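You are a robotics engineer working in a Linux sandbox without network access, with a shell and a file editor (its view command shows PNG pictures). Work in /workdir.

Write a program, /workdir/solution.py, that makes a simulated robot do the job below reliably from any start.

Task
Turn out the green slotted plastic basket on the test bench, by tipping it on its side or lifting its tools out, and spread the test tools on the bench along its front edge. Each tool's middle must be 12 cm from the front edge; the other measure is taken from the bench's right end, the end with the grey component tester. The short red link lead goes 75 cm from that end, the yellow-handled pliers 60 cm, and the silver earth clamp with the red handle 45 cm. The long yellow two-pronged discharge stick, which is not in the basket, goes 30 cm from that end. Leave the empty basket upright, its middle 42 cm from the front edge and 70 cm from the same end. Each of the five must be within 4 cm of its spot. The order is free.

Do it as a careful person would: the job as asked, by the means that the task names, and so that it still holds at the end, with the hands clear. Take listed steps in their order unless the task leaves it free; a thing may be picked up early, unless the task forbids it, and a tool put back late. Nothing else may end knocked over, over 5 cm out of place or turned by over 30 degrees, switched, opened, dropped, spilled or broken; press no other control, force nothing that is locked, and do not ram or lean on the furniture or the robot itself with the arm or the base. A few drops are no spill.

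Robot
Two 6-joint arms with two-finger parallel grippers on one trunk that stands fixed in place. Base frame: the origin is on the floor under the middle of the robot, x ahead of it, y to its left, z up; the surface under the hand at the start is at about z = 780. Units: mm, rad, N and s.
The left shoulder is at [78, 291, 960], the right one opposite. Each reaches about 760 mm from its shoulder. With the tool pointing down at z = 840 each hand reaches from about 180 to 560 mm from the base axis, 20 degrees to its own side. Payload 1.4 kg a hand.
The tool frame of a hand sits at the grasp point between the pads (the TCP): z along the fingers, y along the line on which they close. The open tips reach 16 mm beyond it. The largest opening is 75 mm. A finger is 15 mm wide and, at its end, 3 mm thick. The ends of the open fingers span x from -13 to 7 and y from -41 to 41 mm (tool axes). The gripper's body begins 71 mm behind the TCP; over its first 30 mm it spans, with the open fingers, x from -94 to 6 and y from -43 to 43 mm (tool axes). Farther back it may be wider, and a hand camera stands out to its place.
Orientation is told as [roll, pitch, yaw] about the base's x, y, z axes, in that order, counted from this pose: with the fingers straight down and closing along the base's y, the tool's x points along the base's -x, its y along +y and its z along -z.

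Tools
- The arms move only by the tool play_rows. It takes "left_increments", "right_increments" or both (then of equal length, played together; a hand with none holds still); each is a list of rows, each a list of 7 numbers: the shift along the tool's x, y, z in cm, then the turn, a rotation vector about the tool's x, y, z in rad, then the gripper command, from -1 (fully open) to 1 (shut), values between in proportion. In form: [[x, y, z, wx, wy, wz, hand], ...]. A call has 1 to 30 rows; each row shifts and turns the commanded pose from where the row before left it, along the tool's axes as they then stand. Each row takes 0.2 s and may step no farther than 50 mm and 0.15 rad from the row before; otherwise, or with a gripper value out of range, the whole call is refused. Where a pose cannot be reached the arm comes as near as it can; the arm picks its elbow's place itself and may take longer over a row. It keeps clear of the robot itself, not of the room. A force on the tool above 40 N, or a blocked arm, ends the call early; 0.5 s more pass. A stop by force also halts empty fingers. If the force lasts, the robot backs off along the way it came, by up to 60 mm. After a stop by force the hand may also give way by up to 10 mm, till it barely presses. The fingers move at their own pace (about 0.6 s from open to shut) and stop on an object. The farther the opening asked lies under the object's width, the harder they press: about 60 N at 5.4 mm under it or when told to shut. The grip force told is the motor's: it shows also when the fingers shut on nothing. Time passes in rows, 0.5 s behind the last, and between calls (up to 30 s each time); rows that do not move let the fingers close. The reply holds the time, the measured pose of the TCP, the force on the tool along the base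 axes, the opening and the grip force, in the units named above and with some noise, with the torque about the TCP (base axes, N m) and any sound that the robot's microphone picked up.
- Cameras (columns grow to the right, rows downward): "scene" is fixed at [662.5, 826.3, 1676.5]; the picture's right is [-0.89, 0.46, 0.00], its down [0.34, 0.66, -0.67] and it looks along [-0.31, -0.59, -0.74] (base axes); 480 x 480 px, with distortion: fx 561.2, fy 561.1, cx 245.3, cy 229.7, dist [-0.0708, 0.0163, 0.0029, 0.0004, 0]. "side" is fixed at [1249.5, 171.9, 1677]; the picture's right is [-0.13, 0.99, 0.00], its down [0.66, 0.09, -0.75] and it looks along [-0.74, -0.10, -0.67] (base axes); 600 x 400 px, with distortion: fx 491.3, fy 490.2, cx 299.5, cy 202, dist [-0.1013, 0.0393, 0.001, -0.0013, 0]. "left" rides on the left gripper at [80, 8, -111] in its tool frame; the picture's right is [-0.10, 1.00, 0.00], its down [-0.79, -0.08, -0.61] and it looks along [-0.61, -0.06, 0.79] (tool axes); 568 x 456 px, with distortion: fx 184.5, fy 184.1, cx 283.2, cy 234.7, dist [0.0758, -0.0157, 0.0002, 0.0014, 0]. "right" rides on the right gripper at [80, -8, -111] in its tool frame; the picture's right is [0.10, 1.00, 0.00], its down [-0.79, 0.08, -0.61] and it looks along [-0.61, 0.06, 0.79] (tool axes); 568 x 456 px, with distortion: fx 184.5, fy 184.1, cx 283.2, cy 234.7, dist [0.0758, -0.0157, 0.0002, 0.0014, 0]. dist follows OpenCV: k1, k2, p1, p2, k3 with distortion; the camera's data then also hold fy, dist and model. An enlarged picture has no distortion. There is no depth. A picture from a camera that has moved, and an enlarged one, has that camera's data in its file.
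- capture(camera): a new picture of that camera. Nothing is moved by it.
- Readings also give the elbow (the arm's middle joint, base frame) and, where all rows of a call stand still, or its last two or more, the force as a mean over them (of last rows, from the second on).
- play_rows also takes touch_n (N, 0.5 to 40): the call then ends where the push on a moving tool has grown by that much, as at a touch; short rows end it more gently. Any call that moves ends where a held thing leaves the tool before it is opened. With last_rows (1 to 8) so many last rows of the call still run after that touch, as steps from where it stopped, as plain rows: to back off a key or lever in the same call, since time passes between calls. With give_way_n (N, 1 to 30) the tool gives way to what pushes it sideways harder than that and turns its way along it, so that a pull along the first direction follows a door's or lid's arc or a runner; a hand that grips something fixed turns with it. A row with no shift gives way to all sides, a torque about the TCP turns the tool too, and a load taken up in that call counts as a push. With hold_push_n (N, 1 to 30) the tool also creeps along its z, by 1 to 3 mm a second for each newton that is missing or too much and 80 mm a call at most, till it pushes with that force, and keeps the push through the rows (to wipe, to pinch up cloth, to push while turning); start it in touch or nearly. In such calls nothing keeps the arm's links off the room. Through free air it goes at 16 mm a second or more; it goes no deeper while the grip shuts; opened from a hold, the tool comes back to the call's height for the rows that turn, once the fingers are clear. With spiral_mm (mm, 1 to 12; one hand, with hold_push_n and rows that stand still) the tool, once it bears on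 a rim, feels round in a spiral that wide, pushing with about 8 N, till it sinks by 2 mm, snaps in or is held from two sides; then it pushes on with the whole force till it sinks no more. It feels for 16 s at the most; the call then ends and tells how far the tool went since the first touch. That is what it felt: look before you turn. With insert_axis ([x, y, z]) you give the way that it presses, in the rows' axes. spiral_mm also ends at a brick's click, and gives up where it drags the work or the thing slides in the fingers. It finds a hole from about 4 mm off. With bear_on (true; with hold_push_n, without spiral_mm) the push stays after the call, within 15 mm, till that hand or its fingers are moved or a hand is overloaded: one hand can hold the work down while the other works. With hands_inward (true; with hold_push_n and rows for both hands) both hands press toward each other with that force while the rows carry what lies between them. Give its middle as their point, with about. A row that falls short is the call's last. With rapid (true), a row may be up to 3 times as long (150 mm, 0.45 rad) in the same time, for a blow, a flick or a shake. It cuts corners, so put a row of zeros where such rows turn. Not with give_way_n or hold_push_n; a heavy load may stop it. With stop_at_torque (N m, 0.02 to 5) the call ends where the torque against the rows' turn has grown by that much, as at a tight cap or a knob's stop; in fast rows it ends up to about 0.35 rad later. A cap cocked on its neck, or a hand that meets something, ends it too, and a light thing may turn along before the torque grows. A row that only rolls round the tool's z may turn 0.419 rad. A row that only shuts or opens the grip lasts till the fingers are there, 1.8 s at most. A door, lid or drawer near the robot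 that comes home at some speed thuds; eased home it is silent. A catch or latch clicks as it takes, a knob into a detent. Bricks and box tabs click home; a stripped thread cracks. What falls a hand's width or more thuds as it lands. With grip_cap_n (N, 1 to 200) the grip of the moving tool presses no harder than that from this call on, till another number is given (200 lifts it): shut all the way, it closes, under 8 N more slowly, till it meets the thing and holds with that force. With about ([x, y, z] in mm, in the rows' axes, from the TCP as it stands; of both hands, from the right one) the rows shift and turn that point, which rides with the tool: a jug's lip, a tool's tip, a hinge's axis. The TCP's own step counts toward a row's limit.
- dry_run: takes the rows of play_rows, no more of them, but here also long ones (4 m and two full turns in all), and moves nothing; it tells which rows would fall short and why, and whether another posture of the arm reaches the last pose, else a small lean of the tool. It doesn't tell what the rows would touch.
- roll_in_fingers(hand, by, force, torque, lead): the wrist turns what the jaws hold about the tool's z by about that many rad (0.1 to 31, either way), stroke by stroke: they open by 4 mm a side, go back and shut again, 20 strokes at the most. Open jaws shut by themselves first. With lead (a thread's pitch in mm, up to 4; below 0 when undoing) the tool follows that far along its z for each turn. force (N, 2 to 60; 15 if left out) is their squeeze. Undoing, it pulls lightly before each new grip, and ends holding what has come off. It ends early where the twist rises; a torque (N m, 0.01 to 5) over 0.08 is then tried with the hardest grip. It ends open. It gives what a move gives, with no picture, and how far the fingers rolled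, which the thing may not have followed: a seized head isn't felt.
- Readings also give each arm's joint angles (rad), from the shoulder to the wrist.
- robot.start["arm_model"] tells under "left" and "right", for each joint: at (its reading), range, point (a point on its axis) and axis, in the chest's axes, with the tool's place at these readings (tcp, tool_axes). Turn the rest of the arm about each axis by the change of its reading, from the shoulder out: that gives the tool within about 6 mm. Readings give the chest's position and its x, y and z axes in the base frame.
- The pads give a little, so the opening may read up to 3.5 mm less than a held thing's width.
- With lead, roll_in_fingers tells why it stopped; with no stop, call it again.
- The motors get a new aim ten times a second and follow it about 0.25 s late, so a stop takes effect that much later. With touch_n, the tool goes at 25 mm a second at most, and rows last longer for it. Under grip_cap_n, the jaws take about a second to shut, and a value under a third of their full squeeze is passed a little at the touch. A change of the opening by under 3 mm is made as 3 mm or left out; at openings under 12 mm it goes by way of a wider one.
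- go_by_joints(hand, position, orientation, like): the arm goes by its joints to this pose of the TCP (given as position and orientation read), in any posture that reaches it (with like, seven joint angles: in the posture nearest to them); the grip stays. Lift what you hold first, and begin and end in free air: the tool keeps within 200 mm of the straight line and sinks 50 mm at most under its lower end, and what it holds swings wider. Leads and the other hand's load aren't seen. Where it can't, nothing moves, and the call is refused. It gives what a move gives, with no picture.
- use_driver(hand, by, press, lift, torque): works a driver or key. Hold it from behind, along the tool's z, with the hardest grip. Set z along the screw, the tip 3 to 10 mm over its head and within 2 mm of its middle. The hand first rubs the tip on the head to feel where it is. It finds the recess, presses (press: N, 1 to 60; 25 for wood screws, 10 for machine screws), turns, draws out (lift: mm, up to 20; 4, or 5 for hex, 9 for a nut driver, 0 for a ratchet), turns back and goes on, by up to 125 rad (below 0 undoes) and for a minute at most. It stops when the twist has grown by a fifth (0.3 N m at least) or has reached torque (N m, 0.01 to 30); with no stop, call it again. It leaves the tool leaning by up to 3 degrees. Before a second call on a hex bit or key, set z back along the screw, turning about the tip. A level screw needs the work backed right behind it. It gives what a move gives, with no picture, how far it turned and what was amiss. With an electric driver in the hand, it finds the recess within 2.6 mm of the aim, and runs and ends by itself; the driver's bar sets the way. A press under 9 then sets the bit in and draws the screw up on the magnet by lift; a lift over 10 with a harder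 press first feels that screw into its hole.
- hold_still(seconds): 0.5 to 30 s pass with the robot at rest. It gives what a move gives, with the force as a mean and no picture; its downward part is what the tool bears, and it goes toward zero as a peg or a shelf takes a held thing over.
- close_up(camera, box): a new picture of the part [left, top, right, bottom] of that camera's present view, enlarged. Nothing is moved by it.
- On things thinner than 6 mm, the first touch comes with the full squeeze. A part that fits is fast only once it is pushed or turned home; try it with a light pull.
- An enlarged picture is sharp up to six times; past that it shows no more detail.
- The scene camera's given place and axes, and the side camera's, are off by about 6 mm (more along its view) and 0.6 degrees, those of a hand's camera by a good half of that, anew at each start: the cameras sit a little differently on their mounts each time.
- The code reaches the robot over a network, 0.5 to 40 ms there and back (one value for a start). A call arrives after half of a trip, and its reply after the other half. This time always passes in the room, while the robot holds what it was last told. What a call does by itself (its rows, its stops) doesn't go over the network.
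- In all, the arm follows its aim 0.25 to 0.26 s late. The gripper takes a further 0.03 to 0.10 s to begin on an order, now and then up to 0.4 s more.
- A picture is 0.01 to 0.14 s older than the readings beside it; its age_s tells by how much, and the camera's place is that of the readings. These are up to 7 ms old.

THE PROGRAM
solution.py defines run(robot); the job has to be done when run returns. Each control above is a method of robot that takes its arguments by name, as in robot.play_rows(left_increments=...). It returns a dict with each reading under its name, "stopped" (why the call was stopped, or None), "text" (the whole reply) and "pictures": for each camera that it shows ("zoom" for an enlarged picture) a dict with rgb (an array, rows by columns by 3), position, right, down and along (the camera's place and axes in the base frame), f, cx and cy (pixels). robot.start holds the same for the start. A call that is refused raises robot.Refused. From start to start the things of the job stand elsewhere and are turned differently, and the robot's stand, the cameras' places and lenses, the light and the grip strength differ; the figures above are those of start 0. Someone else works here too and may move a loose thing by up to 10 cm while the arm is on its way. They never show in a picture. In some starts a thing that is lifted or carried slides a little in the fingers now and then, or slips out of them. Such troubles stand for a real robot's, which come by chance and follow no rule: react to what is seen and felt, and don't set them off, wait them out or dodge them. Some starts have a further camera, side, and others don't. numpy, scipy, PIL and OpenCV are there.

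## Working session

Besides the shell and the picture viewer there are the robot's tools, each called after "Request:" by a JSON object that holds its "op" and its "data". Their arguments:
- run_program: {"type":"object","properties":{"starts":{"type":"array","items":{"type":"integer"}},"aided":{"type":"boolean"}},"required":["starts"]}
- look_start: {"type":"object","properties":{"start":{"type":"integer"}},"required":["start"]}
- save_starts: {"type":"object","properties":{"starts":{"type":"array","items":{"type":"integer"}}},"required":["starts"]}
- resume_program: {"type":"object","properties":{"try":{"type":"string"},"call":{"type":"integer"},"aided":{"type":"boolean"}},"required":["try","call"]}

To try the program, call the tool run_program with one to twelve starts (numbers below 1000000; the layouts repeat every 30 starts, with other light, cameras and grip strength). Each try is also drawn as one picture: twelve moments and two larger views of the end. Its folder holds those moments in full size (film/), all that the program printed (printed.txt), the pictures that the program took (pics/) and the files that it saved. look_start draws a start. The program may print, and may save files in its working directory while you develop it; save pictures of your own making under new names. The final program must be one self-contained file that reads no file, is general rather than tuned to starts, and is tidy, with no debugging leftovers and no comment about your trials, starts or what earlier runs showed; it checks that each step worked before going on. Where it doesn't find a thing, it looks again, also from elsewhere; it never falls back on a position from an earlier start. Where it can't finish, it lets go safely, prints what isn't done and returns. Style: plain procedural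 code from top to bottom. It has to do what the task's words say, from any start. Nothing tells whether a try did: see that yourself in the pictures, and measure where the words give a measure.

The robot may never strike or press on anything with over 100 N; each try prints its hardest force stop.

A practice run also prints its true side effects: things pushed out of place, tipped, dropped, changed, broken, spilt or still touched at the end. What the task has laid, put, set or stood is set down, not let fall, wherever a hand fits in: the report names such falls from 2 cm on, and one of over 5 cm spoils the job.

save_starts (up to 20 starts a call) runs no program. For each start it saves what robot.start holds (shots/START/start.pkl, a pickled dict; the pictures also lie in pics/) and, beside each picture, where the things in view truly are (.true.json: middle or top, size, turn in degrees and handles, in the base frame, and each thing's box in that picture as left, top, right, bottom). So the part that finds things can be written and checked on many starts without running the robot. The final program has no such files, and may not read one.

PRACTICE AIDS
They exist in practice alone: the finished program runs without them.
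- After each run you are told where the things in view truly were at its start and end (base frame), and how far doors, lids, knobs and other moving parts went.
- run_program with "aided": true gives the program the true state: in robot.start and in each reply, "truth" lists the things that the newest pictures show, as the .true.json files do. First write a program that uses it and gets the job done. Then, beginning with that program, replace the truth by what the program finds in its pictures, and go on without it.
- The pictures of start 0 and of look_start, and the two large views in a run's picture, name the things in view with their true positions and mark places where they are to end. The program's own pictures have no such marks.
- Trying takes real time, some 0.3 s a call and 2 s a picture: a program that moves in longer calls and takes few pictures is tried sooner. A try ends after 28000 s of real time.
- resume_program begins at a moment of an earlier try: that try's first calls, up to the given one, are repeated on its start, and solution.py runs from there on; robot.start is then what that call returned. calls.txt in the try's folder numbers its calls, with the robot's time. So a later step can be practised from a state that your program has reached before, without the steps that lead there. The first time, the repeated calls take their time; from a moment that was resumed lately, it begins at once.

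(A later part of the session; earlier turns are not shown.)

View /workdir/runs/018_start20/film.png

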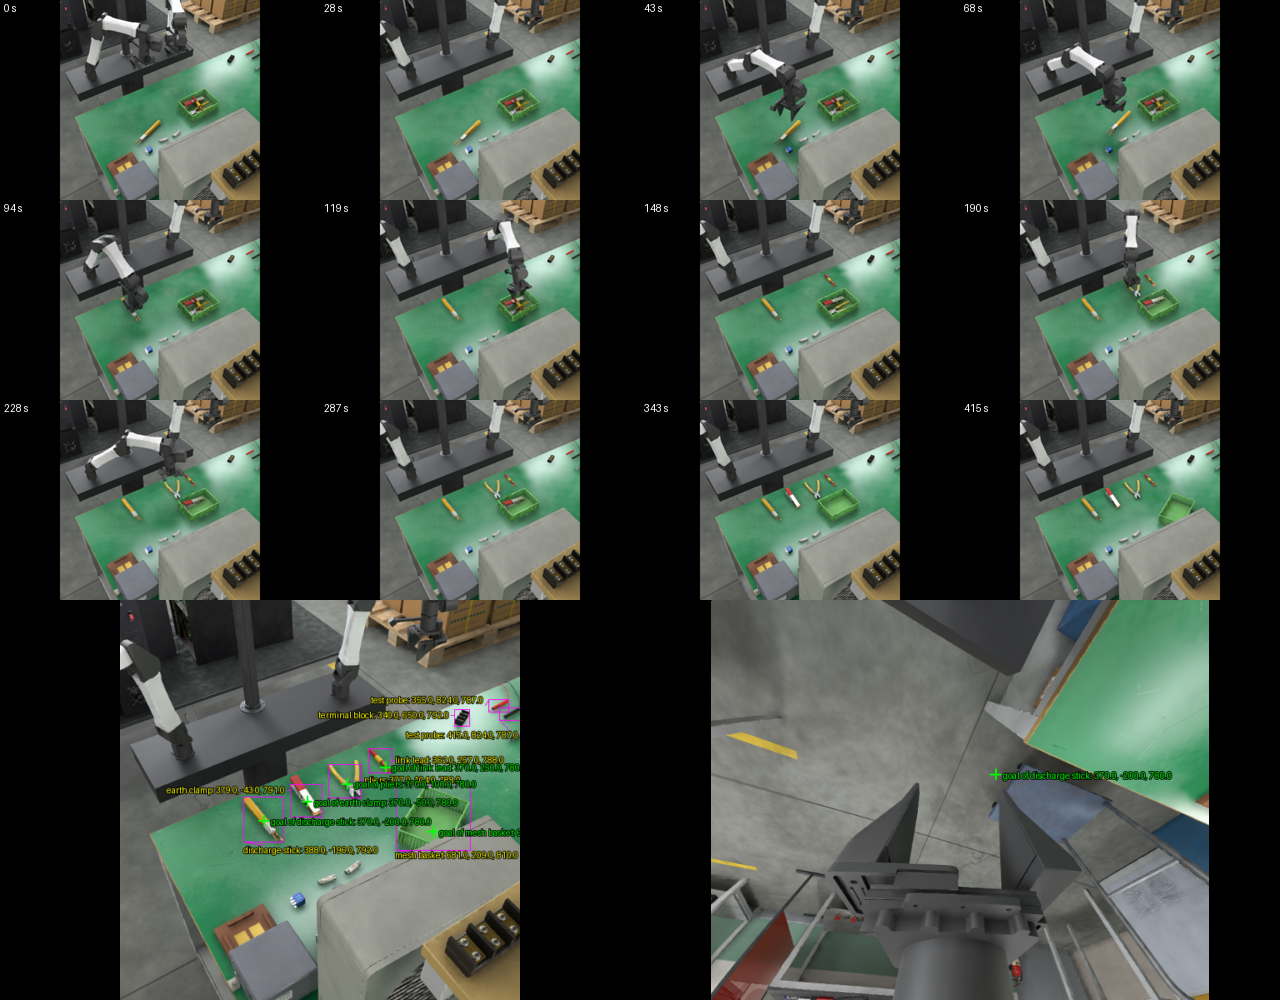

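View /workdir/runs/018_start22/film.png

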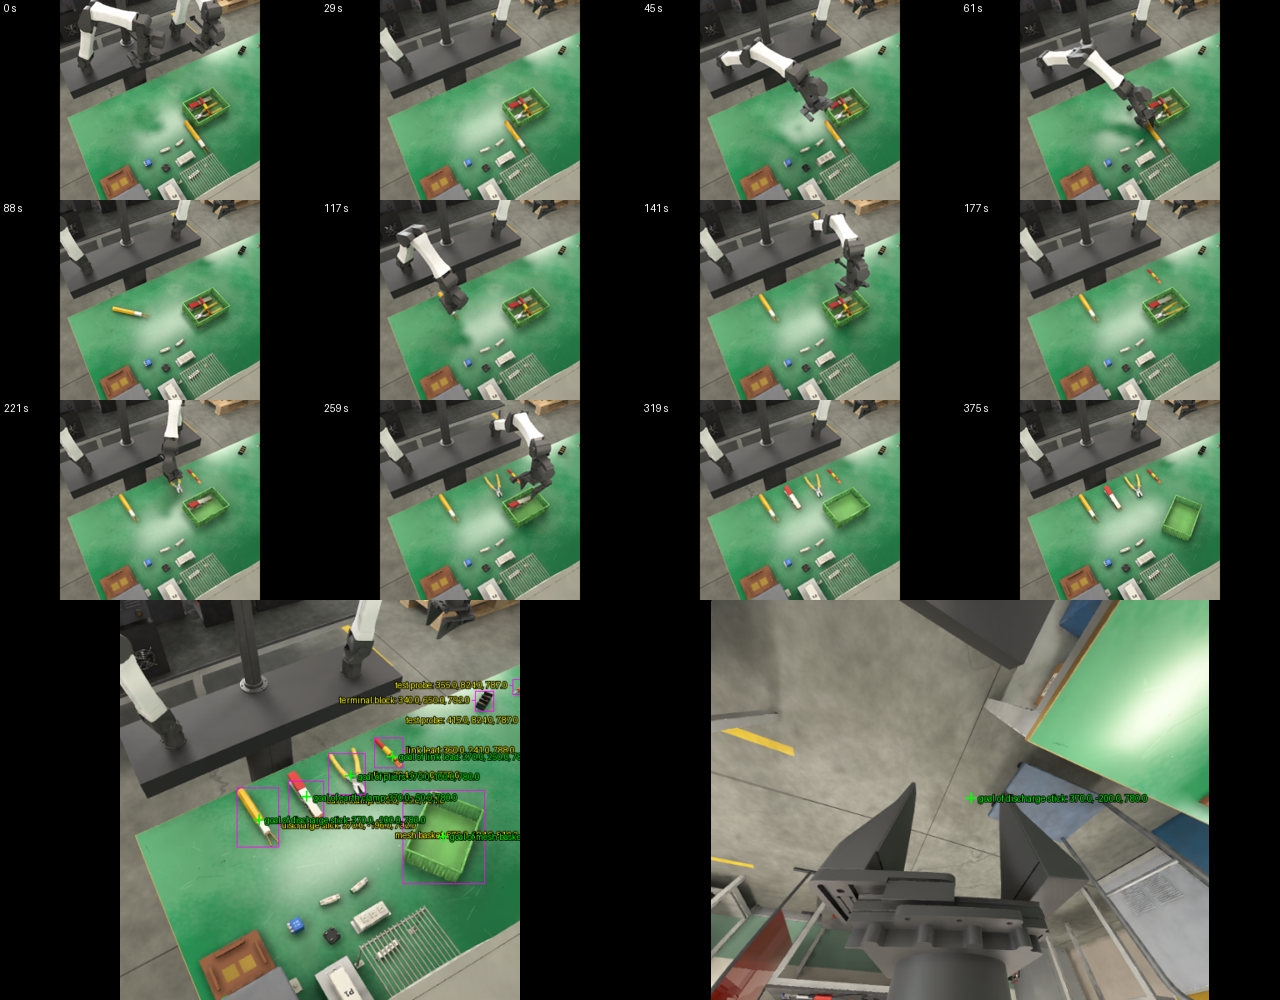

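```bash
cd /workdir && awk '$2>55 && $2<100' runs/018_start22/calls.txt | tr '\n' ';'; echo; echo; awk '$2>110 && $2<135' runs/018_start22/calls.txt | tr '\n' ';'; echo; ls runs/018_start22/film runs/018_start22/pics | head -40 | tr '\n' ' '; echo; cmp solution.py runs/018_start29/solution.py && echo same-as-tested; tail -32 solution.py
```

```text
21 55.2 s play_rows;22 56.0 s play_rows;23 56.8 s play_rows;24 57.5 s play_rows;25 58.2 s play_rows;26 59.0 s play_rows;27 59.8 s play_rows;28 60.5 s play_rows;29 61.2 s play_rows;30 62.8 s play_rows;31 65.3 s play_rows;32 70.5 s play_rows;33 71.5 s play_rows;34 72.2 s play_rows;35 73.0 s play_rows;36 73.7 s play_rows;37 74.5 s play_rows;38 75.2 s play_rows;39 76.0 s play_rows;40 76.7 s play_rows;41 78.2 s play_rows;42 80.0 s play_rows;43 86.7 s play_rows;44 88.2 s play_rows;45 88.2 s capture;46 88.3 s capture;47 90.9 s close_up;48 97.8 s play_rows;49 97.8 s capture;

61 110.5 s play_rows;62 112.3 s play_rows;63 114.0 s play_rows;64 117.4 s play_rows;65 118.2 s play_rows;66 118.9 s play_rows;67 119.7 s play_rows;68 120.4 s play_rows;69 121.2 s play_rows;70 121.9 s play_rows;71 122.7 s play_rows;72 123.4 s play_rows;73 124.1 s play_rows;74 124.9 s play_rows;75 126.4 s play_rows;76 128.2 s play_rows;77 131.4 s play_rows;78 131.4 s capture;79 131.5 s capture;80 133.6 s close_up;
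runs/018_start22/film: 00_0s.png 01_29s.png 02_45s.png 03_61s.png 04_88s.png 05_117s.png 06_141s.png 07_177s.png 08_221s.png 09_259s.png 10_319s.png 11_375s.png  runs/018_start22/pics: 000_left.json 000_left.png 000_right.json 000_right.png 000_scene.json 000_scene.png 000_side.json 000_side.png 004_scene.json 004_scene.png 005_side.json 005_side.png 008_left.json 008_left.png 011_scene.json 011_scene.png 012_side.json 012_side.png 013_scene.json 013_scene.png 014_scene.json 014_scene.png 015_side.json 015_side.png 016_zoom.json 
same-as-tested
            lower(job, hand, BENCH_Z)
            set_opening(job, hand, opening_of(job, hand) + 20)
    park(job)


def report(job):
    for name in SPOTS:
        if name not in job["things"]:
            print(f"Not done: {name}, not found.")
        elif name in contents(job):
            print(f"Not done: {name}, still in the basket.")
        elif job["slipped"].get(name):
            print(f"Not done: {name}, lost from the hand and not set down.")
        else:
            verdict = "Done" if miss(job, name) < ALLOWED else "Not done"
            print(f"{verdict}: {name}, {miss(job, name):.0f} mm from the spot.")


def run(robot):
    job = new_job(robot)
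    try:
        park(job)
        align_cameras(job)
        if find_spots(job):
            do_job(job)
    except robot.Refused as refusal:
        print("The robot refused a call:", refusal)
        let_go(job)
    if "spots" in job:
        report(job)
    else:
        print("Not done: the bench's front edge and right end were not found, so nothing was moved.")
```

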